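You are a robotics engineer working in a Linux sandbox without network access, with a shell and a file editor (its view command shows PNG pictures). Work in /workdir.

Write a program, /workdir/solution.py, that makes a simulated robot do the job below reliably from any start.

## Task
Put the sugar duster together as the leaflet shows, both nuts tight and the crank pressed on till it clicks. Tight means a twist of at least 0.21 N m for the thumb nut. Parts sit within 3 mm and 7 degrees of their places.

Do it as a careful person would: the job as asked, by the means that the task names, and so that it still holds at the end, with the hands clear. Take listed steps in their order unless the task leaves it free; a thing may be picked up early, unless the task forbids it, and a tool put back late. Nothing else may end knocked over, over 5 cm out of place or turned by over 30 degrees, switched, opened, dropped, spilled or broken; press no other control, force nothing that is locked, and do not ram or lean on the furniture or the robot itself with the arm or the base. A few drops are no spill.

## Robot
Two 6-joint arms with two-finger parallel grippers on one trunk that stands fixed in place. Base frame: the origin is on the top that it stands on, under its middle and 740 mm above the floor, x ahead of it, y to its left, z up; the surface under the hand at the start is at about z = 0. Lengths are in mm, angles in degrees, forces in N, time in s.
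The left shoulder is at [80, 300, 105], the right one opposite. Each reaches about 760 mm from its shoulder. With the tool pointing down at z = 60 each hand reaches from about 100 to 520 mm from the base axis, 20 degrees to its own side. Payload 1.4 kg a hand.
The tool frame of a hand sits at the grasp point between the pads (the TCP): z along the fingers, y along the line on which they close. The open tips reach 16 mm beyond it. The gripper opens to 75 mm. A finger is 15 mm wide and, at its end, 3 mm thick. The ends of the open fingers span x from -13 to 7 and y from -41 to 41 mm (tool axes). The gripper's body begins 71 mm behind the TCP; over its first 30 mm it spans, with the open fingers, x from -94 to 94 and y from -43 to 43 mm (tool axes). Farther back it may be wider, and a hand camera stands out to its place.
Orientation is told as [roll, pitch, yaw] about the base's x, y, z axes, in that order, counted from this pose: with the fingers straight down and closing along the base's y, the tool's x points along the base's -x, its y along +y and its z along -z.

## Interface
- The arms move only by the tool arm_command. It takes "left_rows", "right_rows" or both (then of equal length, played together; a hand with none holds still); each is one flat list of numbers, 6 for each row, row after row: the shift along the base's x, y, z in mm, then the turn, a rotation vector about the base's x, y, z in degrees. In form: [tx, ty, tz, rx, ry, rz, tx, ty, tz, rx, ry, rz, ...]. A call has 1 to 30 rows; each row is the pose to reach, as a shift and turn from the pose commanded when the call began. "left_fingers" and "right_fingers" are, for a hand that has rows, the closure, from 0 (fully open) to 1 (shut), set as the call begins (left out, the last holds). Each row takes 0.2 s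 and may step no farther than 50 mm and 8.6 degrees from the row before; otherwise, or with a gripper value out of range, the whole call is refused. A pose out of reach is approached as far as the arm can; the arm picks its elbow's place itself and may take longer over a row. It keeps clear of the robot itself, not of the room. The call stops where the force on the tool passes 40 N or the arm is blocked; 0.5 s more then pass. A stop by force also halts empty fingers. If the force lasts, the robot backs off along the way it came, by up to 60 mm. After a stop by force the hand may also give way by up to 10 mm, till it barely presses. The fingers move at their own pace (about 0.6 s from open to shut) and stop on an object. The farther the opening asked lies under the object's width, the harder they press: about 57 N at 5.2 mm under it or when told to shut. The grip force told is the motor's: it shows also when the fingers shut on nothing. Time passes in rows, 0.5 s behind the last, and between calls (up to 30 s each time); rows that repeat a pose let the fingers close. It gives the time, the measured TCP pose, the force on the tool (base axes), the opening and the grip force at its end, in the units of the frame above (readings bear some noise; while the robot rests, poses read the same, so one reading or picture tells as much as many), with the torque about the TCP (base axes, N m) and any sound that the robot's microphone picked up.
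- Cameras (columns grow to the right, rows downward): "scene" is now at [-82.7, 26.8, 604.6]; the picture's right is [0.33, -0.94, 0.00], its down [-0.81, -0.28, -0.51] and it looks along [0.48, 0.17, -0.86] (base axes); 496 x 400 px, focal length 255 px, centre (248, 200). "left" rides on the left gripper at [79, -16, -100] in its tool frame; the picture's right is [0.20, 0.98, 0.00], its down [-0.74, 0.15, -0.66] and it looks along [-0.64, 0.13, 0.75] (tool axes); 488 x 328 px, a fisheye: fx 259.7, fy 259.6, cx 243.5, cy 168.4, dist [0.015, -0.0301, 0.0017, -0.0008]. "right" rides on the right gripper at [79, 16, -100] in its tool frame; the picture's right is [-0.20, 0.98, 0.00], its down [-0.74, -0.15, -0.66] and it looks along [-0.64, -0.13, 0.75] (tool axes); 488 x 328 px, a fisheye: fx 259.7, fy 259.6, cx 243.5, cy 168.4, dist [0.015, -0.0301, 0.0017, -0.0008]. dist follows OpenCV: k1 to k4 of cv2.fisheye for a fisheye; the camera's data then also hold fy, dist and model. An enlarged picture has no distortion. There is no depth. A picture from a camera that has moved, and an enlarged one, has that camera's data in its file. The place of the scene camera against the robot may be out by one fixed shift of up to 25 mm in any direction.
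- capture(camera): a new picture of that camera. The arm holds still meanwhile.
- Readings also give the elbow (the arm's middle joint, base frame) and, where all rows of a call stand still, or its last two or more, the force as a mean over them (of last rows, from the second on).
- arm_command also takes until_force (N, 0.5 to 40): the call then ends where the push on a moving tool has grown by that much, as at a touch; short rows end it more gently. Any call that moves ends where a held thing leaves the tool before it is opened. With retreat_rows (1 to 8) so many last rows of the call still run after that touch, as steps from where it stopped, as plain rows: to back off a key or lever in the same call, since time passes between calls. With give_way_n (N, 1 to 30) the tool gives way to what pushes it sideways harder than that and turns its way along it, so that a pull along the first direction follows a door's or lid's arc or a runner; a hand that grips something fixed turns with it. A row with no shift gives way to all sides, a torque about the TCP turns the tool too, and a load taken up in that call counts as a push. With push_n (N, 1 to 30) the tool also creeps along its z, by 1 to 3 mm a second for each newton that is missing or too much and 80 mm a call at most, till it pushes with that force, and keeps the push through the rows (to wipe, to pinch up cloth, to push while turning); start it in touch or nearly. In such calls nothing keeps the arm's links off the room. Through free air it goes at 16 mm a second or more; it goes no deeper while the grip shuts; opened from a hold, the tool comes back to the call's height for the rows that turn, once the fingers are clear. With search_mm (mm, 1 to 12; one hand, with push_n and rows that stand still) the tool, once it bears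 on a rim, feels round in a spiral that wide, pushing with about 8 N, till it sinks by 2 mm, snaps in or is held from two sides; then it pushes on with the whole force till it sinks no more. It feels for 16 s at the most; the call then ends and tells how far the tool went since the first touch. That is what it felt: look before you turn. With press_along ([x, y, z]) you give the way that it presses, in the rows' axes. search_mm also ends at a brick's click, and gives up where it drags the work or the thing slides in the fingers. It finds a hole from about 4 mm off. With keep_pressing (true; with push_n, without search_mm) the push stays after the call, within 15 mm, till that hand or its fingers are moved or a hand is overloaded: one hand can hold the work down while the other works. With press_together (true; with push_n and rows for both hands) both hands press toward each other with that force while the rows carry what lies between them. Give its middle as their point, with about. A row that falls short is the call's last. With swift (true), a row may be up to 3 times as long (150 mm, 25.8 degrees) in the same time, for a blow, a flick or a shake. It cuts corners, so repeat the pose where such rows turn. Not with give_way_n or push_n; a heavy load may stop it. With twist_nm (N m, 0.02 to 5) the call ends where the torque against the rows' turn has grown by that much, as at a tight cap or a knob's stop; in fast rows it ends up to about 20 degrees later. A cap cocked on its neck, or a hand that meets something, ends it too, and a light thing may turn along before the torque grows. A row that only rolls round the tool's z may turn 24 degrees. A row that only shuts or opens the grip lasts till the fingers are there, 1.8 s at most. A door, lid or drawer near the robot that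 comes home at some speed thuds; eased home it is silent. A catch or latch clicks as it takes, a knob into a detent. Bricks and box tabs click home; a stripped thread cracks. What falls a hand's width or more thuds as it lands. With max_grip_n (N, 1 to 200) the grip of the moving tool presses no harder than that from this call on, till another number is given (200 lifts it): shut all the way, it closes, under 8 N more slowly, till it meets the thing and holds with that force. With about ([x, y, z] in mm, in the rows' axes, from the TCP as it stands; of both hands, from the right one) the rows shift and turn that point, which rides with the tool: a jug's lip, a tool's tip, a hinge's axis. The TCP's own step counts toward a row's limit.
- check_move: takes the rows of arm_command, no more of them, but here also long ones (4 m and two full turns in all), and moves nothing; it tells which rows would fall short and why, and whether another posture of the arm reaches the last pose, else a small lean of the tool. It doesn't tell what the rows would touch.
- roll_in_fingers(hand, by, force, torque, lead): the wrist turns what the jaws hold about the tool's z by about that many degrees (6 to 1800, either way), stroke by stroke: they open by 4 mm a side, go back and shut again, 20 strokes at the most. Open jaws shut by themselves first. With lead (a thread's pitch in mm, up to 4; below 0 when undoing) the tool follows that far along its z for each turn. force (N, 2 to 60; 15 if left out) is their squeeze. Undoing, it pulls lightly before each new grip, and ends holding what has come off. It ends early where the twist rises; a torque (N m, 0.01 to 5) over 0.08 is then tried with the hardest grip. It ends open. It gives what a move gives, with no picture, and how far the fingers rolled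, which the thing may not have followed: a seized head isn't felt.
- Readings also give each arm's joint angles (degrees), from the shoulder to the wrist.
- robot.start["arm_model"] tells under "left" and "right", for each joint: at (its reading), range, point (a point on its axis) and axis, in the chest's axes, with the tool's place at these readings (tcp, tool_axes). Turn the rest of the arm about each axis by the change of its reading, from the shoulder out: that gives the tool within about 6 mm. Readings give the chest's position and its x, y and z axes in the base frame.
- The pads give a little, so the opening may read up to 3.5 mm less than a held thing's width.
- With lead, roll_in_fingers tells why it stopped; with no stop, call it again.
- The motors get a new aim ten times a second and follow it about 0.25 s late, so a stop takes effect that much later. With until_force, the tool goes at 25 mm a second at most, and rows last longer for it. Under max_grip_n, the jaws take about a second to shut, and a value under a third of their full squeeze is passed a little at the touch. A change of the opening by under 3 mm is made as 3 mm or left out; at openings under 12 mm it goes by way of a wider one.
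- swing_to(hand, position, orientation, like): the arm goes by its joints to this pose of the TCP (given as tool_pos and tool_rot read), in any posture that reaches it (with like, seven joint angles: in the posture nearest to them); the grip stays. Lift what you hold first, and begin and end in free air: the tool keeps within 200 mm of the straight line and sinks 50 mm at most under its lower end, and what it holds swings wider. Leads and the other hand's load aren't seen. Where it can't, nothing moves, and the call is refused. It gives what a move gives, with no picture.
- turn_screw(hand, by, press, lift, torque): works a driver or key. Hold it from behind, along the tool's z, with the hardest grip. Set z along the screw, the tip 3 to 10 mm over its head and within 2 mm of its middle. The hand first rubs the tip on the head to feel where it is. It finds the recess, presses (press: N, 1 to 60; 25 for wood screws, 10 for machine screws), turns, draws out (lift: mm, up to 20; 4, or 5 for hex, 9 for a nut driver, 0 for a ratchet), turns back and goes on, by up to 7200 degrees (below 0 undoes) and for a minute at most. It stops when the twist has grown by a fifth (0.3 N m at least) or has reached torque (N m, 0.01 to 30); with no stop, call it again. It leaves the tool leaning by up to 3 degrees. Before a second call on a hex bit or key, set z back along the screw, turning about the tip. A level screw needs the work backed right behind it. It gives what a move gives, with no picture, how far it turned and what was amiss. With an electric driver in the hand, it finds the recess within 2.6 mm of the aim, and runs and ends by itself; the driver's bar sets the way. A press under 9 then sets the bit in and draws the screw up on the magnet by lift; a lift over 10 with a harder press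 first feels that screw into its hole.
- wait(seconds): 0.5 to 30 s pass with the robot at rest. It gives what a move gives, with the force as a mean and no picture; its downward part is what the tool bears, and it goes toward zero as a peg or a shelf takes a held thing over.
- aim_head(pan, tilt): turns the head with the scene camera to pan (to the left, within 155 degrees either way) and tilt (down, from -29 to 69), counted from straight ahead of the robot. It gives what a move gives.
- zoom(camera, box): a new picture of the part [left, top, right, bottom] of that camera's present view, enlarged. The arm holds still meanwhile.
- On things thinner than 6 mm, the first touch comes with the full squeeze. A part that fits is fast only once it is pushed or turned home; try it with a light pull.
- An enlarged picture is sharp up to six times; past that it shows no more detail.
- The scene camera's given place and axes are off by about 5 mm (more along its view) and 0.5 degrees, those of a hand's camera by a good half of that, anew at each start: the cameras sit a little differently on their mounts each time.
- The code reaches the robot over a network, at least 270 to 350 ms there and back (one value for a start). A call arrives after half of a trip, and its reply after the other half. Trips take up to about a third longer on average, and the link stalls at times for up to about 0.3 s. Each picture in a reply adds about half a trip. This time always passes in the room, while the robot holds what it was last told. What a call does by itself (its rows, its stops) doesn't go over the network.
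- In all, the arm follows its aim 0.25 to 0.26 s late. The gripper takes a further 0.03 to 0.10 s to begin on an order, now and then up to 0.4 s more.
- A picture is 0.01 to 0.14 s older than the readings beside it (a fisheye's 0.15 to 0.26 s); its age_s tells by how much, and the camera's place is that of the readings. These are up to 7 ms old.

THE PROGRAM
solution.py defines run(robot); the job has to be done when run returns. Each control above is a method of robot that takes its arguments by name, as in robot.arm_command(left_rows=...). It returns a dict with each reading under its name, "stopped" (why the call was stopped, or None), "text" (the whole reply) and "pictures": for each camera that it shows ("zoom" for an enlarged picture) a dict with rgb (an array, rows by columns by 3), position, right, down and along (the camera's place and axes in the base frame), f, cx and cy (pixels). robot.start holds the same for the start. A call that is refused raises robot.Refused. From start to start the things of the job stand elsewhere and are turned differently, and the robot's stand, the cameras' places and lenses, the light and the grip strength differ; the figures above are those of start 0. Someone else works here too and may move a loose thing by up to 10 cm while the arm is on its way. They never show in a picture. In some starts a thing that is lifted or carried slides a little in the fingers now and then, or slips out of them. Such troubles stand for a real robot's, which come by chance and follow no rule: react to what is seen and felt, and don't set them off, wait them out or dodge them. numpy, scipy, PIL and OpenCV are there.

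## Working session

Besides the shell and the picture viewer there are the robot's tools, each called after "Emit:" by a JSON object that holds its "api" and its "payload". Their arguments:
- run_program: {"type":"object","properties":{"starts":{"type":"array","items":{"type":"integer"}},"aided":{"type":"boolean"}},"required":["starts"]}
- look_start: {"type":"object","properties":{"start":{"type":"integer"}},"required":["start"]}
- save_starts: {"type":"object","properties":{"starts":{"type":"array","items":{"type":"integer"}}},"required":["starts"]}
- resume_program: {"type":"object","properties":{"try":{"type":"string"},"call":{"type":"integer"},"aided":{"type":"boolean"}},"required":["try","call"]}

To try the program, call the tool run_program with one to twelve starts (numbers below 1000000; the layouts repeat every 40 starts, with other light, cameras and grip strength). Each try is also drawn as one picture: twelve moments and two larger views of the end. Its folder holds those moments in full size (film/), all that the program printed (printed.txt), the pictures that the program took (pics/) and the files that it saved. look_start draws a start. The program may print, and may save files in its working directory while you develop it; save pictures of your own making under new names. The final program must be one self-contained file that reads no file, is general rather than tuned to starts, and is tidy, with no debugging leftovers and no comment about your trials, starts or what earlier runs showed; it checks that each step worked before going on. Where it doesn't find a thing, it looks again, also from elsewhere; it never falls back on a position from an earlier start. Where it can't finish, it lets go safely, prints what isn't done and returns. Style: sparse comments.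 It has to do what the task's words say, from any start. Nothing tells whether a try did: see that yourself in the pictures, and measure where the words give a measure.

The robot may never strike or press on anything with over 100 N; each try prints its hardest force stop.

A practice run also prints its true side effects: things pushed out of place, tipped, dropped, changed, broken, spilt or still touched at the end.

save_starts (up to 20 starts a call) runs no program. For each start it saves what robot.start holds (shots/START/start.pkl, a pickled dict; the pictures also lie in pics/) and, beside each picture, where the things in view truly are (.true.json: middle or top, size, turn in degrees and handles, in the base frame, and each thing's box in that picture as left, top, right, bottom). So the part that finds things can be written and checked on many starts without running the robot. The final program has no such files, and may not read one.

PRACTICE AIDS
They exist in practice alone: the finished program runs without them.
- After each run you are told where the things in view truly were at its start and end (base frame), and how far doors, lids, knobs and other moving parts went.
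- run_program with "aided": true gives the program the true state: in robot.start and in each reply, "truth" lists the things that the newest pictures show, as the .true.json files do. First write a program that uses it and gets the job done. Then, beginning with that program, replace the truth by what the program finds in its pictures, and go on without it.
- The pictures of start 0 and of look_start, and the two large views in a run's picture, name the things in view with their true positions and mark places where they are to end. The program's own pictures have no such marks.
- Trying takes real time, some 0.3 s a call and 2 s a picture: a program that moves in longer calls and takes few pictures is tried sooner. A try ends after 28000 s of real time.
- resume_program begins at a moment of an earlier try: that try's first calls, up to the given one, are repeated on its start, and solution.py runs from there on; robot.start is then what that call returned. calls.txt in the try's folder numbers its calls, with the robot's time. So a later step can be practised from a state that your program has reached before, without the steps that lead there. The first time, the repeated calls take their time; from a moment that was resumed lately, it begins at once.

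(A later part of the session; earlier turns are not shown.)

Emit:
{"api": "run_program", "payload": {"starts": [0,1,2,4,8], "aided": true}}

```text
start 0: the program ran to its end; ended at 477 s after 227 calls; force stops 0; side effects: none; picture: runs/032_start0/film.png
truly, at the start (base frame, mm): duster base middle [325.0, 182.0, 22.0], turned -82.0 degrees; catch pan middle [281.0, 547.0, 16.0], turned -149.0 degrees; wire grid middle [448.0, 550.0, 17.0], turned -90.0 degrees; hopper bridge middle [488.0, -110.0, 17.0], turned -90.0 degrees; square column middle [495.0, 445.0, 66.0], turned -90.0 degrees; spout collar middle [293.0, -40.0, 19.0], turned -40.0 degrees; hopper tube middle [85.0, -72.0, 26.0], turned -3.0 degrees; sieve cup middle [269.0, -206.0, 32.0], turned 77.0 degrees; stirring paddle middle [370.0, -36.0, 49.0], turned 116.0 degrees; hopper lid middle [346.0, -198.0, 12.0], turned -6.0 degrees; shaft bush middle [421.0, -219.0, 14.0], turned 152.0 degrees; thumb nut middle [339.0, 362.0, 11.0], turned -135.0 degrees; thumb nut middle [396.0, 409.0, 11.0], turned 28.0 degrees; crank handle middle [410.0, -109.0, 19.0], turned -90.0 degrees; hopper tray middle [370.0, -110.0, 7.0], turned -90.0 degrees; pan tray middle [370.0, 490.0, 12.0], turned -90.0 degrees
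truly, at the end (base frame, mm): duster base middle [325.0, 182.0, 22.0], turned -82.0 degrees; catch pan middle [326.0, 182.0, 35.0], turned 145.0 degrees; wire grid middle [326.0, 181.0, 40.0], turned -141.0 degrees; hopper bridge middle [488.0, -110.0, 17.0], turned -90.0 degrees; square column middle [311.0, 279.0, 76.0], turned -82.0 degrees; square column middle [339.0, 85.0, 76.0], turned -81.0 degrees; spout collar middle [293.0, -40.0, 19.0], turned -40.0 degrees; hopper tube middle [85.0, -72.0, 26.0], turned -3.0 degrees; sieve cup middle [269.0, -206.0, 32.0], turned 77.0 degrees; stirring paddle middle [370.0, -36.0, 49.0], turned 116.0 degrees; hopper lid middle [346.0, -198.0, 12.0], turned -6.0 degrees; shaft bush middle [421.0, -219.0, 14.0], turned 152.0 degrees; thumb nut middle [339.0, 362.0, 11.0], turned -135.0 degrees; thumb nut middle [396.0, 409.0, 11.0], turned 28.0 degrees; crank handle middle [410.0, -109.0, 19.0], turned -90.0 degrees
TROUBLE the bridge cannot be taken as planned 433.3
TROUBLE no hand can take the bridge to its place 445.8
TROUBLE no hand can take the bridge to its place 454.5
TROUBLE no hand can take the bridge to its place 462.5
bridge Trouble('no hand can take the bridge to its place')
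cpu 73

start 1: the program ran to its end; ended at 1711 s after 758 calls; force stops 0; side effects: none; picture: runs/032_start1/film.png
truly, at the start (base frame, mm): duster base middle [346.0, 91.0, 22.0], turned -98.0 degrees; bearing ring middle [272.0, 264.0, 9.0], turned -169.0 degrees; catch pan middle [292.0, 450.0, 16.0], turned -90.0 degrees; wire grid middle [448.0, 450.0, 17.0], turned -90.0 degrees; hopper bridge middle [488.0, -210.0, 17.0], turned -90.0 degrees; square column middle [495.0, 345.0, 66.0], turned -90.0 degrees; square column middle [495.0, 290.0, 66.0], turned -90.0 degrees; spout collar middle [164.0, -352.0, 15.0], turned -79.0 degrees; hopper tube middle [145.0, -144.0, 26.0], turned 131.0 degrees; sieve cup middle [254.0, -250.0, 32.0], turned -13.0 degrees; stirring paddle middle [361.0, -126.0, 49.0], turned -126.0 degrees; hopper lid middle [343.0, -203.0, 12.0], turned 125.0 degrees; shaft bush middle [356.0, -278.0, 14.0], turned -178.0 degrees; thumb nut middle [325.0, 320.0, 11.0], turned -90.0 degrees; thumb nut middle [368.0, 310.0, 11.0], turned 107.0 degrees; crank handle middle [427.0, -180.0, 19.0], turned 86.0 degrees
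truly, at the end (base frame, mm): duster base middle [346.0, 91.0, 22.0], turned -98.0 degrees; bearing ring middle [346.0, 91.0, 19.0], turned 64.0 degrees; catch pan middle [346.0, 91.0, 35.0], turned -157.0 degrees; wire grid middle [346.0, 90.0, 40.0], turned -143.0 degrees; hopper bridge middle [346.0, 91.0, 124.0], turned -98.0 degrees; square column middle [360.0, 188.0, 76.0], turned -99.0 degrees; square column middle [333.0, -6.0, 76.0], turned -99.0 degrees; spout collar middle [346.0, 91.0, 128.0], turned 121.0 degrees; hopper tube middle [346.0, 91.0, 158.0], turned -177.0 degrees; sieve cup middle [345.0, 92.0, 165.0], turned 26.0 degrees; stirring paddle middle [345.0, 92.0, 186.0], turned -98.0 degrees; hopper lid middle [345.0, 92.0, 195.0], turned 159.0 degrees; shaft bush middle [345.0, 92.0, 203.0], turned -116.0 degrees; thumb nut middle [360.0, 188.0, 136.0], turned -104.0 degrees; thumb nut middle [333.0, -6.0, 136.0], turned 58.0 degrees; crank handle middle [348.0, 113.0, 235.0], turned 82.0 degrees
all done
cpu 110

start 2: the program ran to its end; ended at 1862 s after 885 calls; force stops 0; side effects: duster crank is still touched; picture: runs/032_start2/film.png
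truly, at the start (base frame, mm): duster base middle [321.0, 183.0, 22.0], turned -102.0 degrees; catch pan middle [276.0, 547.0, 16.0], turned 33.0 degrees; wire grid middle [448.0, 550.0, 17.0], turned -90.0 degrees; hopper bridge middle [488.0, -110.0, 17.0], turned -90.0 degrees; square column middle [495.0, 445.0, 66.0], turned -90.0 degrees; spout collar middle [258.0, -25.0, 19.0], turned -90.0 degrees; hopper tube middle [241.0, -156.0, 30.0], turned 93.0 degrees; sieve cup middle [161.0, -74.0, 28.0], turned 77.0 degrees; stirring paddle middle [419.0, -53.0, 49.0], turned 19.0 degrees; hopper lid middle [335.0, -110.0, 12.0], turned -90.0 degrees; shaft bush middle [360.0, -181.0, 14.0], turned 28.0 degrees; thumb nut middle [327.0, 387.0, 11.0], turned -143.0 degrees; thumb nut middle [426.0, 409.0, 11.0], turned 29.0 degrees; crank handle middle [416.0, -184.0, 19.0], turned -54.0 degrees; hopper tray middle [370.0, -110.0, 7.0], turned -90.0 degrees; pan tray middle [370.0, 490.0, 12.0], turned -90.0 degrees
truly, at the end (base frame, mm): duster base middle [321.0, 183.0, 22.0], turned -102.0 degrees; catch pan middle [321.0, 183.0, 35.0], turned -40.0 degrees; wire grid middle [321.0, 183.0, 40.0], turned -147.0 degrees; hopper bridge middle [320.0, 183.0, 124.0], turned -102.0 degrees; square column middle [341.0, 279.0, 76.0], turned -102.0 degrees; square column middle [300.0, 87.0, 76.0], turned -102.0 degrees; spout collar middle [319.0, 183.0, 128.0], turned -59.0 degrees; hopper tube middle [318.0, 184.0, 158.0], turned 147.0 degrees; sieve cup middle [317.0, 185.0, 165.0], turned 121.0 degrees; stirring paddle middle [317.0, 186.0, 217.0], turned 18.0 degrees; hopper lid middle [316.0, 185.0, 195.0], turned -63.0 degrees; shaft bush middle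 [317.0, 186.0, 203.0], turned 53.0 degrees; thumb nut middle [300.0, 87.0, 136.0], turned -81.0 degrees; thumb nut middle [341.0, 279.0, 136.0], turned 2.0 degrees; crank handle middle [313.0, 165.0, 265.0], turned -102.0 degrees; napkin middle [607.0, 226.0, 21.0], its own corners [[715.0, 184.0, 1.0], [666.0, 287.0, 1.0], [638.0, 303.0, 1.0], [479.0, 145.0, 1.0]], 25% lying open
TROUBLE the left arm stopped: stopped in row 4 (left hand): the held thing left the tool; the commanded pose is now the measured one 545.1
TROUBLE the base is not where it was seen 1788.5
TROUBLE the crank does not click on 1858.7
crank TypeError("can't multiply sequence by non-int of type 'numpy.bool'")
cpu 107

start 4: the program ran to its end; ended at 1819 s after 811 calls; force stops 0; side effects: none; picture: runs/032_start4/film.png
truly, at the start (base frame, mm): duster base middle [373.0, -40.0, 22.0], turned 175.0 degrees; bearing ring middle [138.0, 154.0, 5.0], turned 18.0 degrees; catch pan middle [292.0, 350.0, 16.0], turned -90.0 degrees; wire grid middle [448.0, 350.0, 17.0], turned -90.0 degrees; hopper bridge middle [488.0, -310.0, 17.0], turned -90.0 degrees; square column middle [495.0, 245.0, 66.0], turned -90.0 degrees; square column middle [495.0, 190.0, 66.0], turned -90.0 degrees; spout collar middle [258.0, -225.0, 19.0], turned -90.0 degrees; hopper tube middle [136.0, -415.0, 26.0], turned 136.0 degrees; sieve cup middle [146.0, -227.0, 28.0], turned -177.0 degrees; stirring paddle middle [333.0, -207.0, 49.0], turned 31.0 degrees; hopper lid middle [317.0, -399.0, 12.0], turned -100.0 degrees; shaft bush middle [321.0, -460.0, 10.0], turned 85.0 degrees; thumb nut middle [349.0, 194.0, 11.0], turned -113.0 degrees; thumb nut middle [411.0, 230.0, 11.0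], turned -41.0 degrees; crank handle middle [405.0, -409.0, 19.0], turned -44.0 degrees
truly, at the end (base frame, mm): duster base middle [391.0, 3.0, 22.0], turned -163.0 degrees; catch pan middle [391.0, 4.0, 35.0], turned -133.0 degrees; wire grid middle [392.0, 4.0, 40.0], turned -133.0 degrees; hopper bridge middle [392.0, 3.0, 124.0], turned 18.0 degrees; square column middle [298.0, -26.0, 76.0], turned 106.0 degrees; square column middle [485.0, 32.0, 76.0], turned -74.0 degrees; spout collar middle [391.0, 3.0, 128.0], turned -41.0 degrees; hopper tube middle [390.0, 4.0, 158.0], turned 62.0 degrees; sieve cup middle [389.0, 3.0, 165.0], turned -117.0 degrees; stirring paddle middle [389.0, 2.0, 186.0], turned 19.0 degrees; hopper lid middle [389.0, 3.0, 195.0], turned 6.0 degrees; shaft bush middle [389.0, 2.0, 203.0], turned -152.0 degrees; thumb nut middle [298.0, -26.0, 136.0], turned -160.0 degrees; thumb nut middle [485.0, 32.0, 136.0], turned -63.0 degrees; crank handle middle [409.0, 9.0, 235.0], turned 17.0 degrees
TROUBLE the right arm stopped: out of reach 150.3
TROUBLE the right arm stopped: out of reach 183.9
TROUBLE the base is not where it was seen 434.3
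all done
cpu 131

start 8: the program ran to its end; ended at 1719 s after 785 calls; force stops 0; side effects: duster crank is still touched; picture: runs/032_start8/film.png
truly, at the start (base frame, mm): duster base middle [344.0, 93.0, 22.0], turned -92.0 degrees; catch pan middle [292.0, 450.0, 16.0], turned -90.0 degrees; wire grid middle [448.0, 450.0, 17.0], turned -90.0 degrees; hopper bridge middle [488.0, -210.0, 17.0], turned -90.0 degrees; square column middle [495.0, 345.0, 66.0], turned -90.0 degrees; square column middle [495.0, 290.0, 66.0], turned -90.0 degrees; spout collar middle [124.0, -141.0, 15.0], turned 42.0 degrees; hopper tube middle [258.0, -210.0, 30.0], turned -90.0 degrees; sieve cup middle [258.0, -295.0, 32.0], turned -90.0 degrees; stirring paddle middle [235.0, -110.0, 49.0], turned -45.0 degrees; hopper lid middle [335.0, -210.0, 12.0], turned -90.0 degrees; shaft bush middle [390.0, -246.0, 14.0], turned 0.0 degrees; thumb nut middle [330.0, 286.0, 11.0], turned 127.0 degrees; thumb nut middle [338.0, 343.0, 11.0], turned 9.0 degrees; crank handle middle [300.0, -110.0, 19.0], turned 104.0 degrees; hopper tray middle [370.0, -210.0, 7.0], turned -90.0 degrees
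truly, at the end (base frame, mm): duster base middle [344.0, 93.0, 22.0], turned -92.0 degrees; catch pan middle [344.0, 93.0, 35.0], turned -152.0 degrees; wire grid middle [344.0, 94.0, 40.0], turned -137.0 degrees; hopper bridge middle [344.0, 94.0, 124.0], turned -92.0 degrees; square column middle [348.0, 192.0, 76.0], turned -92.0 degrees; square column middle [340.0, -5.0, 76.0], turned 177.0 degrees; spout collar middle [344.0, 94.0, 128.0], turned 83.0 degrees; hopper tube middle [345.0, 95.0, 158.0], turned -45.0 degrees; sieve cup middle [346.0, 95.0, 165.0], turned -46.0 degrees; stirring paddle middle [346.0, 95.0, 186.0], turned -36.0 degrees; hopper lid middle [346.0, 95.0, 195.0], turned -59.0 degrees; shaft bush middle [346.0, 94.0, 203.0], turned 47.0 degrees; thumb nut middle [340.0, -5.0, 136.0], turned -3.0 degrees; thumb nut middle [348.0, 192.0, 136.0], turned -28.0 degrees; crank handle middle [348.0, 119.0, 284.0], turned 88.0 degrees; napkin middle [607.0, 126.0, 21.0], its own corners [[715.0, 84.0, 1.0], [666.0, 187.0, 1.0], [638.0, 203.0, 1.0], [479.0, 45.0, 1.0]], 25% lying open
TROUBLE the crank does not go in 1716.1
crank TypeError("can't multiply sequence by non-int of type 'numpy.bool'")
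cpu 119
```

```bash
cd /workdir && wc -l src/*.py dev/*.py && cat build.sh dev/lg.sh
```

```text
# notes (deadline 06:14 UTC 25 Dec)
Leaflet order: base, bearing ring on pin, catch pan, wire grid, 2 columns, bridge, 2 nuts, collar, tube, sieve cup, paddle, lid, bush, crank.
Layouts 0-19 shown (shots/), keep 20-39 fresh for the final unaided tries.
Base: plate 124.7x74.65 half, top edge z13.4 (14), sockets at +-98, outer half 13.85, inner 8.3, top 44; pin r4.
dev/v0.py = edge fitter, dev/geo.py = geometry fit. Starts of one run_program call run in parallel (2 cores).
    85 src/a_math.py
   121 src/b_shape.py
   153 src/c_vision.py
   167 src/d_parts.py
   218 src/e_arm.py
    58 src/e_find.py
    57 src/f_calib.py
   110 src/g_plan.py
   237 src/h_bench.py
   232 src/i_hands.py
   283 src/j_job.py
    42 dev/dbg.py
    77 dev/drv.py
    35 dev/e1.py
    32 dev/e10.py
    17 dev/e11.py
    20 dev/e12.py
    43 dev/e2.py
    27 dev/e3.py
    20 dev/e4.py
    26 dev/e5.py
    39 dev/e6.py
    54 dev/e7.py
    28 dev/e8.py
     7 dev/e9.py
     6 dev/ed.py
    19 dev/geo.py
    39 dev/geo2.py
    72 dev/k0.py
    20 dev/k1.py
  1721 dev/lib.py
    13 dev/mont.py
    35 dev/off.py
    10 dev/t1.py
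    10 dev/t10.py
    24 dev/t11.py
    16 dev/t12.py
    16 dev/t13.py
    12 dev/t14.py
     6 dev/t15.py
    20 dev/t16.py
    19 dev/t17.py
    10 dev/t18.py
     9 dev/t19.py
    20 dev/t2.py
    10 dev/t20.py
    14 dev/t21.py
    17 dev/t22.py
    17 dev/t23.py
     9 dev/t24.py
    11 dev/t25.py
    16 dev/t26.py
    13 dev/t27.py
    20 dev/t28.py
    28 dev/t29.py
    13 dev/t3.py
    18 dev/t30.py
    22 dev/t31.py
     9 dev/t32.py
    20 dev/t33.py
     9 dev/t34.py
    19 dev/t4.py
     5 dev/t5.py
    34 dev/t6.py
    11 dev/t7.py
    14 dev/t8.py
    20 dev/t9.py
   132 dev/v0.py
  4766 total
#!/bin/bash
# usage: build.sh [dev files to append]
cd /workdir; cat src/[a-z]_*.py > dev/lib.py; cat dev/lib.py "$@" > solution.py; python3 -m py_compile solution.py
#!/bin/bash
# lg.sh RUN [from-pattern] : short log
f=/workdir/runs/$1/log.txt
grep -v "nudge\|  spot\|  tray\|  load\|^found\|  assembly\|TEXT stops so far: [0-9]*, the hardest at [0-9]* N$\|^CHECK" $f | cut -c1-${W:-150} | awk -v p="${2:-.}" '$0~p{on=1} on'
```

```bash
cd /workdir && cat src/j_job.py
```

```text
# ---------------------------------------------------------------- the job

@dataclass
class Step:
    """A part's seat in the base's frame, and the heights over it at which the part has to find an opening."""
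    kind: Kind
    on: Kind
    x: float
    z: float
    gates: tuple


STEPS = [Step(RING, BASE, 0, 14, (24,)), Step(PAN, BASE, 0, 23, (15,)), Step(GRID, PAN, 0, 27, (20,)),
         Step(COLUMN, BASE, -SPAN, 14, (30,)), Step(COLUMN, BASE, SPAN, 14, (30,)), Step(BRIDGE, COLUMN, 0, 119, (19,)),
         Step(NUT, COLUMN, -SPAN, 129, (9,)), Step(NUT, COLUMN, SPAN, 129, (9,)),
         Step(COLLAR, BRIDGE, 0, 113, (16,)), Step(TUBE, COLLAR, 0, 132, (11,)), Step(CUP, TUBE, 0, 138, (46,)),
         Step(PADDLE, CUP, 0, 142, (51,)), Step(LID, CUP, 0, 187, (44, 6)), Step(BUSH, PADDLE, 0, 193, (38, 10)),
         Step(CRANK, PADDLE, 0, 220, (11,))]


FIRST_TURN = 60
TIGHT, WRIST_FRICTION = .33, .09  # N m
NUT_GRIP = Grip((0, 0, 4.5), 28)


class Job(Hands):
    def see_assembly(self, arm, doubt, count=None):
        """Corrects the assembly's pose to what the hand camera sees from here."""
        view = arm.look(np.vstack([apply(self.base.T, corners(125, 75, 14)), self.built[-1].box()]), .05)
        level = upright(*self.base.T[:2, 3], 0, yaw_of(self.base.T))
        match = Fit(view, self.assembly()[:count], level, spread(doubt, doubt, 1.2, .25, .25, .4 * doubt), self.covers(arm, self.built[:count])).best()
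        log('  assembly %.2f/%d' % (match.share, match.count), logm(inv(level) @ match.T))
        if match.share < .5:
            raise Trouble('the base is not where it was seen')
        self.move_assembly(match.T)

    def see_part(self, arm, view, thing, doubt=1.):
        cov = spread(doubt, doubt, .5 * doubt, .3 * doubt, .3 * doubt, .3 * doubt if thing.kind.symmetry else .01)
        match = Fit(view, [(thing.kind.shape, pose())], thing.T, cov, self.covers(arm, [thing])).best()
        log('  %s %.2f/%d' % (thing.kind.name, match.share, match.count), logm(inv(thing.T) @ match.T))
        return match

    def bearers(self, step):
        things = [t for t in self.built if t.kind is step.on]
        if step.kind is NUT:
            return [min(things, key=lambda t: norm(t.T[:3, 3] - apply(self.base.T, [step.x, 0, 0])))]
        return things

    def seat(self, step):
        """Where the part is to end, as its bearers stand now."""
        seat = self.base.T @ pose((step.x, 0, step.z))
        if step.on is not BASE:
            tops = np.array([apply(inv(seat) @ t.T, [0, 0, t.kind.height]) for t in self.bearers(step)])
            yaw = wrap(np.degrees(np.arctan2(*(tops[1] - tops[0])[1::-1])), 180) if len(tops) == 2 else 0
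            seat = seat @ upright(*tops.mean(0)[:2], 0, yaw)
        return seat

    def sight_seat(self, step, gate, wide):
        load, arm = self.load, self.load.plan.arm
        load.thing.T = arm.tool() @ load.T
        if wide:
            self.see_assembly(arm, 3)
        mouth = Thing(step.kind, raised(self.seat(step), gate - 15))
        view = arm.look(np.r_[load.thing.box(3), mouth.box(3)], .03)
        self.see_load(1, view)
        for thing in [] if step.on is BASE else self.bearers(step):
            match = self.see_part(arm, view, thing)
            if match.share > .5 and match.count > 40:
                thing.T = match.T

    def height(self, goal):
        return -self.load.plan.arm.miss(self.load.T, goal)[2]

    def push(self, goal, force, shake=0):
        """Bears down on the load where it is, shaking the wrist less and less."""
        arm, t = self.load.plan.arm, np.arange(12) * np.pi / 2.5
        way = np.sign(arm.rates(goal[:3, 3])[2]) * [0, -1, -1, 0, 0, 0]
        aim = arm.joints(raised(goal, self.height(goal)) @ inv(self.load.T)) + arm.sag + SLIDING * way
        aim += arm.lead(goal[:3, 3], force)
        swings = np.c_[np.zeros((len(t), 3)), np.cos(t), 1.2 * np.sin(t), 2 * np.cos(t + .8)] * np.linspace(1, .4, len(t))[:, None]
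        arm.send([*(aim + shake * swings), aim] if shake else [aim] * 3)

    def sink(self, goal, aim, enough):
        """Lowers the load along the goal's axis toward the aim, and tells whether it gets low enough."""
        arm = self.load.plan.arm
        arm.slide(raised(goal, aim) @ inv(self.load.T), 3, learn=False)
        for shake in 0, 1.8, 2.8:
            height = self.height(goal)
            log('  sink to', enough, 'at %.2f' % height, arm.miss(self.load.T, goal), arm.force)
            if height < enough:
                return True
            self.push(goal, 1.5 if shake else 3, shake)
            if self.height(goal) < height - 1:
                arm.slide(raised(goal, aim) @ inv(self.load.T), 3, learn=False)
        log('  sink to', enough, 'at %.2f' % self.height(goal), arm.miss(self.load.T, goal), arm.force)
        return self.height(goal) < enough

    def enter(self, step):
        """Brings the load over its seat and through the gates."""
        load, arm, kind = self.load, self.load.plan.arm, step.kind
        yaw = yaw_of(inv(self.seat(step)) @ load.plan.seat)
        weights = np.array([1, 1, .35, .4, .4, 1.7 if kind is BRIDGE else .4 if kind.symmetry else .1])
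        self.travel(arm, arm.joints(raised(load.plan.seat, step.gates[0] + 16) @ inv(load.T)))
        self.sight_seat(step, step.gates[0], True)
        for gate in step.gates:
            for attempt in range(6):
                arm.slide(raised(spun(self.seat(step), yaw), gate + 11) @ inv(load.T), 4)
                self.sight_seat(step, gate, attempt > 0 and step.on is BASE)
                goal = spun(self.seat(step), yaw)
                arm.approach(load.T, raised(goal, gate), weights, (6.5, 2.5))
                log('  over gate', arm.miss(load.T, raised(goal, gate)))
                arm.nudge(load.T, raised(goal, gate - 4), weights, learn=False)
                if self.sink(goal, gate - 7, gate - 1.8) if kind is NUT else self.sink(goal, gate - 9, gate - 3.5):
                    break
                arm.slide(raised(arm.tool(), 12), 4)
            else:
                raise Trouble(f'the {kind.name} does not go in')
        return goal

    def arc(self, arm, nut, G):
        """The widest range of turns round the nut that the hand can make."""
        angles, others = np.arange(-180, 360, 6), [t for t in self.things() if t is not nut]
        joints = [[arm.joints(raised(spun(nut.T, a), h) @ G, exact=False) for h in (-7, 22)] for a in angles]
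        free = np.array([all(arm.leeway(q) > 7 and own_gap(arm, q, 42) > 12 for q in qs) for qs in joints])
        if free.any():
            free[free] = clearances([hand_balls(arm, spun(nut.T, a) @ G, 40) for a in angles[free]], others).min(1) > 8
        runs = [list(run) for ok, run in itertools.groupby(range(len(angles)), free.__getitem__) if ok]
        return angles[max(runs, key=len, default=[0])]

    def stroke(self, arm, T, G, start, end, force=0, pace=7, **options):
        n = 1 + int(abs(end - start) / pace)
        path = [arm.joints(spun(T, a) @ G) + arm.lead(T[:3, 3], force) for a in np.linspace(start, end, n + 1)[1:]]
        arm.follow(path, learn=False, **options)

    def drive(self, arm, T, G, angle, last, slow):
        """One stroke with the nut in the fingers, in small steps once it resists. Gives the twists read."""
        if not slow:
            try:
                self.stroke(arm, T, G, angle, last, twist_nm=.12)
                return []
            except Trouble:
                if 'torque' not in arm.stop:
                    raise
                angle = last + (yaw_of(inv(spun(T, last - 20)) @ arm.tool() @ inv(G)) % 360 - 20)
        twists = [0]
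        while angle > last and twists[-1] < TIGHT:
            self.stroke(arm, T, G, angle, angle - 3, hold=2)
            angle -= 3
            twists.append(arm.torque[2] - WRIST_FRICTION)
            log('  a %.0f' % angle, arm.miss(inv(G), spun(T, angle)), arm.torque, arm.opening, arm.reply['time_s'])
        return twists

    def tighten(self, step, nut):
        """Runs the nut down, stroke by stroke, till the twist has risen far enough."""
        options = [(arm, NUT_GRIP.tool(0, tilt)) for arm in self.arms for tilt in TILTS]
        arcs = [self.arc(arm, nut, G) for arm, G in options]
        best = np.argmax([len(arc) + 4 * (np.abs(arm.q - PARKED).max() > 8) for arc, (arm, _) in zip(arcs, options)])
        (arm, G), first, last = options[best], arcs[best][-1], arcs[best][0]
        log('tighten', arm.hand, lean_of(G @ pose(R=DOWN)), first, last)
        if first - last < 30:
            raise Trouble('no hand can turn the nut')
        yaw, twists = yaw_of(nut.T), []
        self.travel(arm, arm.joints(raised(spun(nut.T, first), 22) @ G), opening=42)
        for count in range(3600 // (first - last)):
            if count % 5 == 0:
                if not self.spot(arm, arm.look(nut.box(8)), nut, 2.5):
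                    raise Trouble('the nut is not where it was seen')
                nut.T = upright(*nut.T[:3, 3], yaw)
                arm.slide(spun(nut.T, first) @ G, 4, learn=count == 0)
            arm.grip(0, max_grip_n=200)
            if not 22 < arm.opening < 29:
                raise Trouble('the nut was not caught')
            twists = self.drive(arm, nut.T, G, first, last, 0 < len(twists) < 6 or max(twists, default=0) > .1)
            log('  stroke', count, arm.miss(inv(G), spun(nut.T, last)), arm.torque, arm.opening, arm.reply['time_s'])
            arm.relax(40)
            if max(twists, default=0) >= TIGHT:
                arm.slide(raised(arm.tool(), 22), 5, learn=False)
                return self.check_seat(arm, step, nut, 0, 3)
            nut.T = raised(nut.T, (last - first) / 360 * (not twists))
            self.stroke(arm, nut.T, G, last, first)
        raise Trouble('the nut does not get tight')

    def press(self, step, goal):
        """Presses the crank on, harder and harder, till it clicks, and brings the hopper back to the middle."""
        load, arm = self.load, self.load.plan.arm
        for force in range(8, 34, 3):
            self.push(goal, force)
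            log('  press', force, arm.miss(load.T, goal), arm.force, arm.opening)
            if 'snap' in arm.reply['text'] or 'click' in arm.reply['text']:
                break
        else:
            raise Trouble('the crank does not click on')
        self.clicked = True
        arm.send([arm.q + arm.sag] * 3)
        for _ in range(3):
            self.see_assembly(arm, 2, 9)
            self.see_load(2)
            middle = self.base.T @ pose((0, 0, step.z))
            goal = pose(middle[:3, 3], goal[:3, :3])
            log('  centre', arm.miss(load.T, goal))
            if norm(arm.miss(load.T, goal)[:2]) < 1:
                break
            arm.approach(load.T, goal, np.array([1, 1, .3, .3, .3, .1]), [self.height(goal)], 2)

    def target(self, step):
        seats = [spun(self.seat(step), a) for a in (turns(step.kind) if step.kind is not CRANK else (0, 180))]
        passes = [pose(), pose((0, 0, step.gates[0] + 14))]
        return Target(seats, passes + [upright(0, 0, 6, -FIRST_TURN - 5)] * (step.kind is NUT))

    def check_seat(self, arm, step, thing, height=0, slack=2):
        """Looks whether the part sits at its place."""
        self.see_assembly(arm, 2)
        match = self.see_part(arm, arm.look(thing.box(8)), thing, 3)
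        off = inv(self.base.T @ pose((step.x, 0, step.z + height))) @ match.T
        log('  PLACED', logm(off))
        thing.T = match.T
        if match.share < .5 or off[2, 3] > slack or norm(off[:2, 3]) > 5 or lean_of(off) > 3:
            raise Trouble(f'the {thing.kind.name} does not sit in its place')
        thing.T = self.base.T @ upright(step.x + off[0, 3], off[1, 3], step.z + height, yaw_of(off))

    def fit(self, step):
        kind, seat = step.kind, self.seat(step)
        thing = min((t for t in self.loose if t.kind is kind), key=lambda t: norm((t.T - seat)[:3, 3]), default=None)
        if not thing:
            raise Trouble(f'the {kind.name} was not found')
        self.fetch(thing, self.target(step))
        arm, goal = self.load.plan.arm, self.enter(step)
        if kind is NUT:
            self.stroke(arm, raised(goal, 6), inv(self.load.T), 0, -FIRST_TURN, force=3)
        elif kind is CRANK:
            self.press(step, goal)
        else:
            self.sink(goal, -4, 2.5)
        thing.T = raised(goal, 6 * (kind is NUT))
        self.release()
        self.built.append(thing)
        try:
            self.check_seat(arm, step, thing, 6 * (kind is NUT), 4 if kind is NUT else 2)
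        except Trouble:
            self.loose.append(self.built.pop())
            raise

    def back_off(self, arm):
        """Lifts the hand straight out of where it is, as far as the arm reaches."""
        T = arm.tool()
        heights = [h for h in range(10, 70, 10) if arm.leeway(arm.joints(raised(T, h))) > 3]
        if heights and np.abs(arm.q - PARKED).max() > 8:
            arm.slide(raised(T, heights[-1]), 5, learn=False)

    def recover(self):
        """Empties and clears the hands, and brings what is known of the table up to date."""
        self.tries += 1
        if self.trying is not None:
            self.failed.append(self.trying)
        if self.load and not self.load.held():
            self.last.T, self.load = self.load.plan.arm.tool() @ self.load.T, None
        for arm in self.arms:
            if not self.load and arm.opening < 58:
                arm.relax(arm.opening + 9)
            self.back_off(arm)
        if self.load:
            self.set_aside()
        self.follow_base()
        if self.missing():
            self.look_again((self.last or self.base).T[:3, 3])

    def attempt(self, action, *arguments):
        for _ in range(4):
            try:
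                return action(*arguments)
            except Trouble as trouble:
                log('TROUBLE', trouble, max(a.reply['time_s'] for a in self.arms))
                self.recover()
        action(*arguments)

    def assemble(self):
        for step in STEPS[len(self.built) - 1:]:
            self.attempt(self.fit, step)
            if step.kind is NUT:
                self.attempt(self.tighten, step, self.built[-1])
            self.trying, self.failed = None, []
            log('DONE', step.kind.name)
        self.park_idle()
```

```bash
cd /workdir && cat src/i_hands.py
```

```text
# ---------------------------------------------------------------- picking up and putting down

TILTS = (15, 8, 22, 0, 27, 31, 35, 39, -8, 43, 48, -16, -24, -31)


@dataclass
class Target:
    """Poses at which a part may end, and those relative to its end that it has to pass."""
    seats: list
    passes: list


@dataclass
class Plan:
    cost: float
    arm: Arm
    grip: Grip
    tool: np.ndarray  # in the frame of the part
    opening: float
    pick_turn: float
    seat: np.ndarray

    def hold(self, thing):
        """The part's pose, turned by its symmetry as the hand is to take it."""
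        return upright(*thing.T[:3, 3], yaw_of(thing.T) + self.pick_turn)


@dataclass
class Load:
    thing: Thing
    plan: Plan
    origin: np.ndarray
    T: np.ndarray  # in the frame of the tool

    def held(self):
        return max(self.plan.grip.width - 7, 3) < self.plan.arm.opening < self.plan.grip.width + 1


def turns(kind):
    return np.arange(0, 360, kind.symmetry or 15)


def hover_height(kind, grip):
    return kind.height - grip.at[2] + 26


class Hands(Bench):
    def __init__(self, robot):
        super().__init__(robot)
        self.trying, self.failed = None, []  # tool poses of grips

    def plan(self, thing, target, arms, staying=0):
        """The best way for one hand to take the thing to the target."""
        kind, best, stand = thing.kind, None, self.grounded(thing)
        others = [t for t in self.things() if t.kind.shape is not kind.shape or norm((t.T - thing.T)[:3, 3]) > 1]
        for arm, grip, tilt in itertools.product(arms, kind.grips, TILTS):
            for azimuth in grip.azimuths:
                G, cost = grip.tool(azimuth, tilt), .12 * abs(tilt - 15) + .05 * abs(wrap(azimuth, 180))
                if best and cost > best.cost:
                    continue
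                place = stance_costs(arm, [[S @ P @ G for P in target.passes] for S in target.seats],
                                     (grip.width, min(grip.width + 9, 75)), others)
                cost += place.min()
                for room, price in ((18, 0), (9, 5)):
                    if cost + price >= (best.cost if best else np.inf):
                        break
                    opening, up = min(grip.width + room, 75), hover_height(kind, grip)
                    stances = [[raised(spun(stand, a) @ G, h) for h in (0, up / 2, up)] for a in turns(kind)]
                    pick = stance_costs(arm, stances, (grip.width, opening), others) + cost + price
                    pick += [sum(12 * (norm(logm(inv(T) @ s[0])) < 22) for T in self.failed) for s in stances]
                    pick += staying * np.array([min(norm(logm(inv(arm.tool()) @ s[2])[3:]), 30) for s in stances])
                    if pick.min() < (best.cost if best else np.inf):
                        best = Plan(pick.min(), arm, grip, G, opening, turns(kind)[pick.argmin()], target.seats[place.argmin()])
        return best

    def spot(self, arm, view, thing, doubt):
        """Corrects a standing thing's pose by the view, and tells whether it is there."""
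        cov = spread(doubt, doubt, 1.5, .3, .3, doubt if thing.kind.symmetry else .01)
        match = Fit(view, [(thing.kind.shape, pose())], thing.T, cov, self.covers(arm, [thing])).best()
        log('  spot', thing.kind.name, '%.2f/%d' % (match.share, match.count), logm(inv(thing.T) @ match.T))
        if match.share > .5 and match.count > 25:
            thing.T = match.T
            return True
        return False

    def look_round(self, arm, thing):
        """Corrects the poses of the thing, its neighbours and its tray."""
        view = arm.look(thing.box(45))
        if not self.spot(arm, view, thing, 7):
            self.loose.remove(thing)
            raise Trouble(f'the {thing.kind.name} is not where it was seen')
        for other in self.loose:
            if other is not thing and norm((other.T - thing.T)[:2, 3]) < other.kind.radius + thing.kind.radius + 45:
                self.spot(arm, view, other, 3)
        for tray in self.trays.values():
            if tray.kind.shape.distance(apply(inv(tray.T), thing.T[None, :3, 3]))[0] < thing.kind.radius + 45:
                self.see_tray(tray, [view], 3, arm)

    def hover(self, thing, plan):
        up = hover_height(thing.kind, plan.grip)
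        self.travel(plan.arm, plan.arm.joints(raised(plan.hold(thing), up) @ plan.tool), opening=plan.opening)

    def take(self, thing, target, plan):
        """Picks the thing up, by the plan or one that is better after a close look."""
        self.last, self.trying = thing, plan.hold(thing) @ plan.tool
        self.hover(thing, plan)
        self.look_round(plan.arm, thing)
        plan = self.plan(thing, target, [plan.arm], .2)
        if not plan:
            raise Trouble(f'the {thing.kind.name} cannot be taken as planned')
        arm, kind, G = plan.arm, thing.kind, inv(plan.tool)
        self.trying = plan.hold(thing) @ plan.tool
        log(kind.name, arm.hand, 'cost %.1f' % plan.cost, 'tilt %.0f' % lean_of(plan.tool @ pose(R=DOWN)), plan.opening, arm.reply['time_s'])
        up, weights = hover_height(kind, plan.grip), np.array([.6, .6, .6, .4, .4, .5 if kind.symmetry else .1])
        if norm(arm.miss(G, raised(plan.hold(thing), up))[3:]) > 5 or arm.opening > plan.opening + 3:
            self.hover(thing, plan)
        arm.slide(raised(plan.hold(thing), up - 15) @ plan.tool, 4)
        if not self.spot(arm, arm.look(thing.box(6)), thing, 2):
            raise Trouble(f'the {kind.name} is not where it was seen')
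        arm.approach(G, plan.hold(thing), weights, [up - 19], 1)
        if up > 30:
            arm.slide(raised(plan.hold(thing), 5) @ plan.tool, 5)
        arm.approach(G, plan.hold(thing), weights, [0], 1)
        log('  at grip', arm.miss(G, plan.hold(thing)))
        load = Load(thing, plan, spun(thing.T, plan.pick_turn), inv(arm.tool()) @ spun(thing.T, plan.pick_turn))
        arm.grip(0, max_grip_n=kind.squeeze)
        log('  opening', arm.opening, plan.grip.width)
        if not load.held():
            arm.grip(plan.opening, max_grip_n=200)
            raise Trouble(f'the {kind.name} was not caught')
        self.load = load
        self.loose.remove(thing)
        arm.slide(raised(arm.tool(), 32 if thing.T[2, 3] < 13 else target.passes[1][2, 3]), 5)
        self.see_load(2)

    def see_load(self, doubt=1., view=None):
        """Corrects the load's pose in the hand, where it may have slid."""
        load, arm, kind = self.load, self.load.plan.arm, self.load.thing.kind
        load.thing.T = arm.tool() @ load.T
        for doubt, view in (doubt, view), (6, None):
            if not load.held():
                break
            view = view or arm.look(load.thing.box(2 + 3 * doubt))
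            cov = spread(*[1.5 * doubt] * 3, doubt, 1.5 * doubt, 1.5 * doubt if kind.symmetry else .01)
            match = Fit(view, [(kind.shape, pose())], load.thing.T, cov, self.covers(arm, [load.thing])).best(.7, 5)
            log('  load %.2f/%d' % (match.share, match.count), logm(inv(load.thing.T) @ match.T))
            if match.share > .6:
                load.thing.T, load.T = match.T, inv(arm.tool()) @ match.T
                return
        raise Trouble(f'the {kind.name} has slipped')

    def release(self):
        plan, thing = self.load.plan, self.load.thing
        plan.arm.relax(min(plan.grip.width + 9, 75))
        self.load = None
        plan.arm.slide(raised(plan.arm.tool(), hover_height(thing.kind, plan.grip) - 8), 5)

    def free_spots(self, kind):
        """Bare places between the arms, those within easy reach of both first."""
        self.park_idle()
        view, spots = self.head_view(0, 60), []
        r, g, b = np.log(view.image + 8).transpose(2, 0, 1)
        tint = np.dstack([r - g, b - g, .1 * g])
        for x, y in itertools.product(range(130, 480, 20), range(-260, 261, 20)):
            T = upright(x, y, self.ground_at(upright(x, y, 0)))
            disc = np.vstack([Thing(kind, T).box(border)[::2] for border in np.linspace(-kind.radius, 20, 6)])
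            room = min(t.kind.shape.distance(apply(inv(t.T), disc + [0, 0, 4])).min() for t in self.things())
            if room > 3 and view.inside(view.pixels(disc)).all():
                u = view.pixels(disc).astype(int)
                cost = max(norm((T - arm.root)[:2, 3]) for arm in self.arms) - 2 * min(room, 20)
                spots.append((cost, T, tint[u[:, 1], u[:, 0]]))
        usual = {z: np.median(np.vstack([tints for _, T, tints in spots if T[2, 3] == z]), axis=0)
                 for z in {T[2, 3] for _, T, _ in spots}}
        return [T for _, T, tints in sorted(spots, key=lambda spot: spot[0])
                if np.mean(norm(tints - usual[T[2, 3]], axis=1) < .1) > .95]

    def relay(self, thing, target):
        """Sets the thing down where a hand can take it on to its seat."""
        kind, tried = thing.kind, []
        for spot in self.free_spots(kind):
            if len(tried) > 11 or any(norm((spot - T)[:2, 3]) < 45 for T in tried):
                continue
            tried.append(spot)
            self.loose.remove(thing)
            rests = [spun(spot, a) for a in range(0, kind.symmetry or 1, 30)]
            onward = [self.plan(Thing(kind, T), target, self.arms) for T in rests]
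            self.loose.append(thing)
            rest = Target([spun(T, a) for T, plan in zip(rests, onward) if plan and plan.cost < 25 for a in turns(kind)],
                          [pose(), pose((0, 0, 24))])
            plan = rest.seats and self.plan(thing, rest, self.arms)
            if plan:
                log('relay', kind.name, spot[:3, 3])
                self.take(thing, rest, plan)
                return self.put_down(self.load.plan.seat)
        raise Trouble(f'no hand can take the {kind.name} to its place')

    def put_down(self, T):
        load, arm = self.load, self.load.plan.arm
        self.travel(arm, arm.joints(raised(T, 24) @ inv(load.T)))
        self.see_load()
        arm.slide(raised(T, 6) @ inv(load.T), 4)
        arm.approach(load.T, T, np.array([.1, .1, .3, .5, .5, .05]), [3], 1)
        arm.slide(raised(T, -3) @ inv(load.T), 2, learn=False)
        log('  put down', arm.miss(load.T, T))
        self.release()
        load.thing.T = T
        self.loose.append(load.thing)
        self.spot(arm, arm.look(load.thing.box(8)), load.thing, 3)

    def set_aside(self):
        """Puts the load back where it came from, or else on a bare place."""
        load, arm, kind = self.load, self.load.plan.arm, self.load.thing.kind
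        for anywhere in False, True:
            spots = self.free_spots(kind)[:40] if anywhere else [load.origin] * (kind is not COLUMN and load.origin[2, 3] < 13)
            rests = [spun(upright(*T[:3, 3], yaw_of(T)), a) for T in spots for a in turns(kind)]
            costs = stance_costs(arm, [[raised(T, h) @ inv(load.T) for h in (1, 24)] for T in rests],
                                 (arm.opening, min(arm.opening + 10, 75)), self.things())
            if np.isfinite(costs).any():
                return self.put_down(rests[costs.argmin()])
        raise Trouble(f'there is no place to put the {kind.name} down')

    def fetch(self, thing, target):
        """Gets the thing into a hand that can bring it to the target."""
        plan = self.plan(thing, target, self.arms)
        if not plan:
            self.relay(thing, target)
            plan = self.plan(thing, target, self.arms)
        if not plan:
            raise Trouble(f'no hand can take the {thing.kind.name} to its place')
        self.take(thing, target, plan)
```

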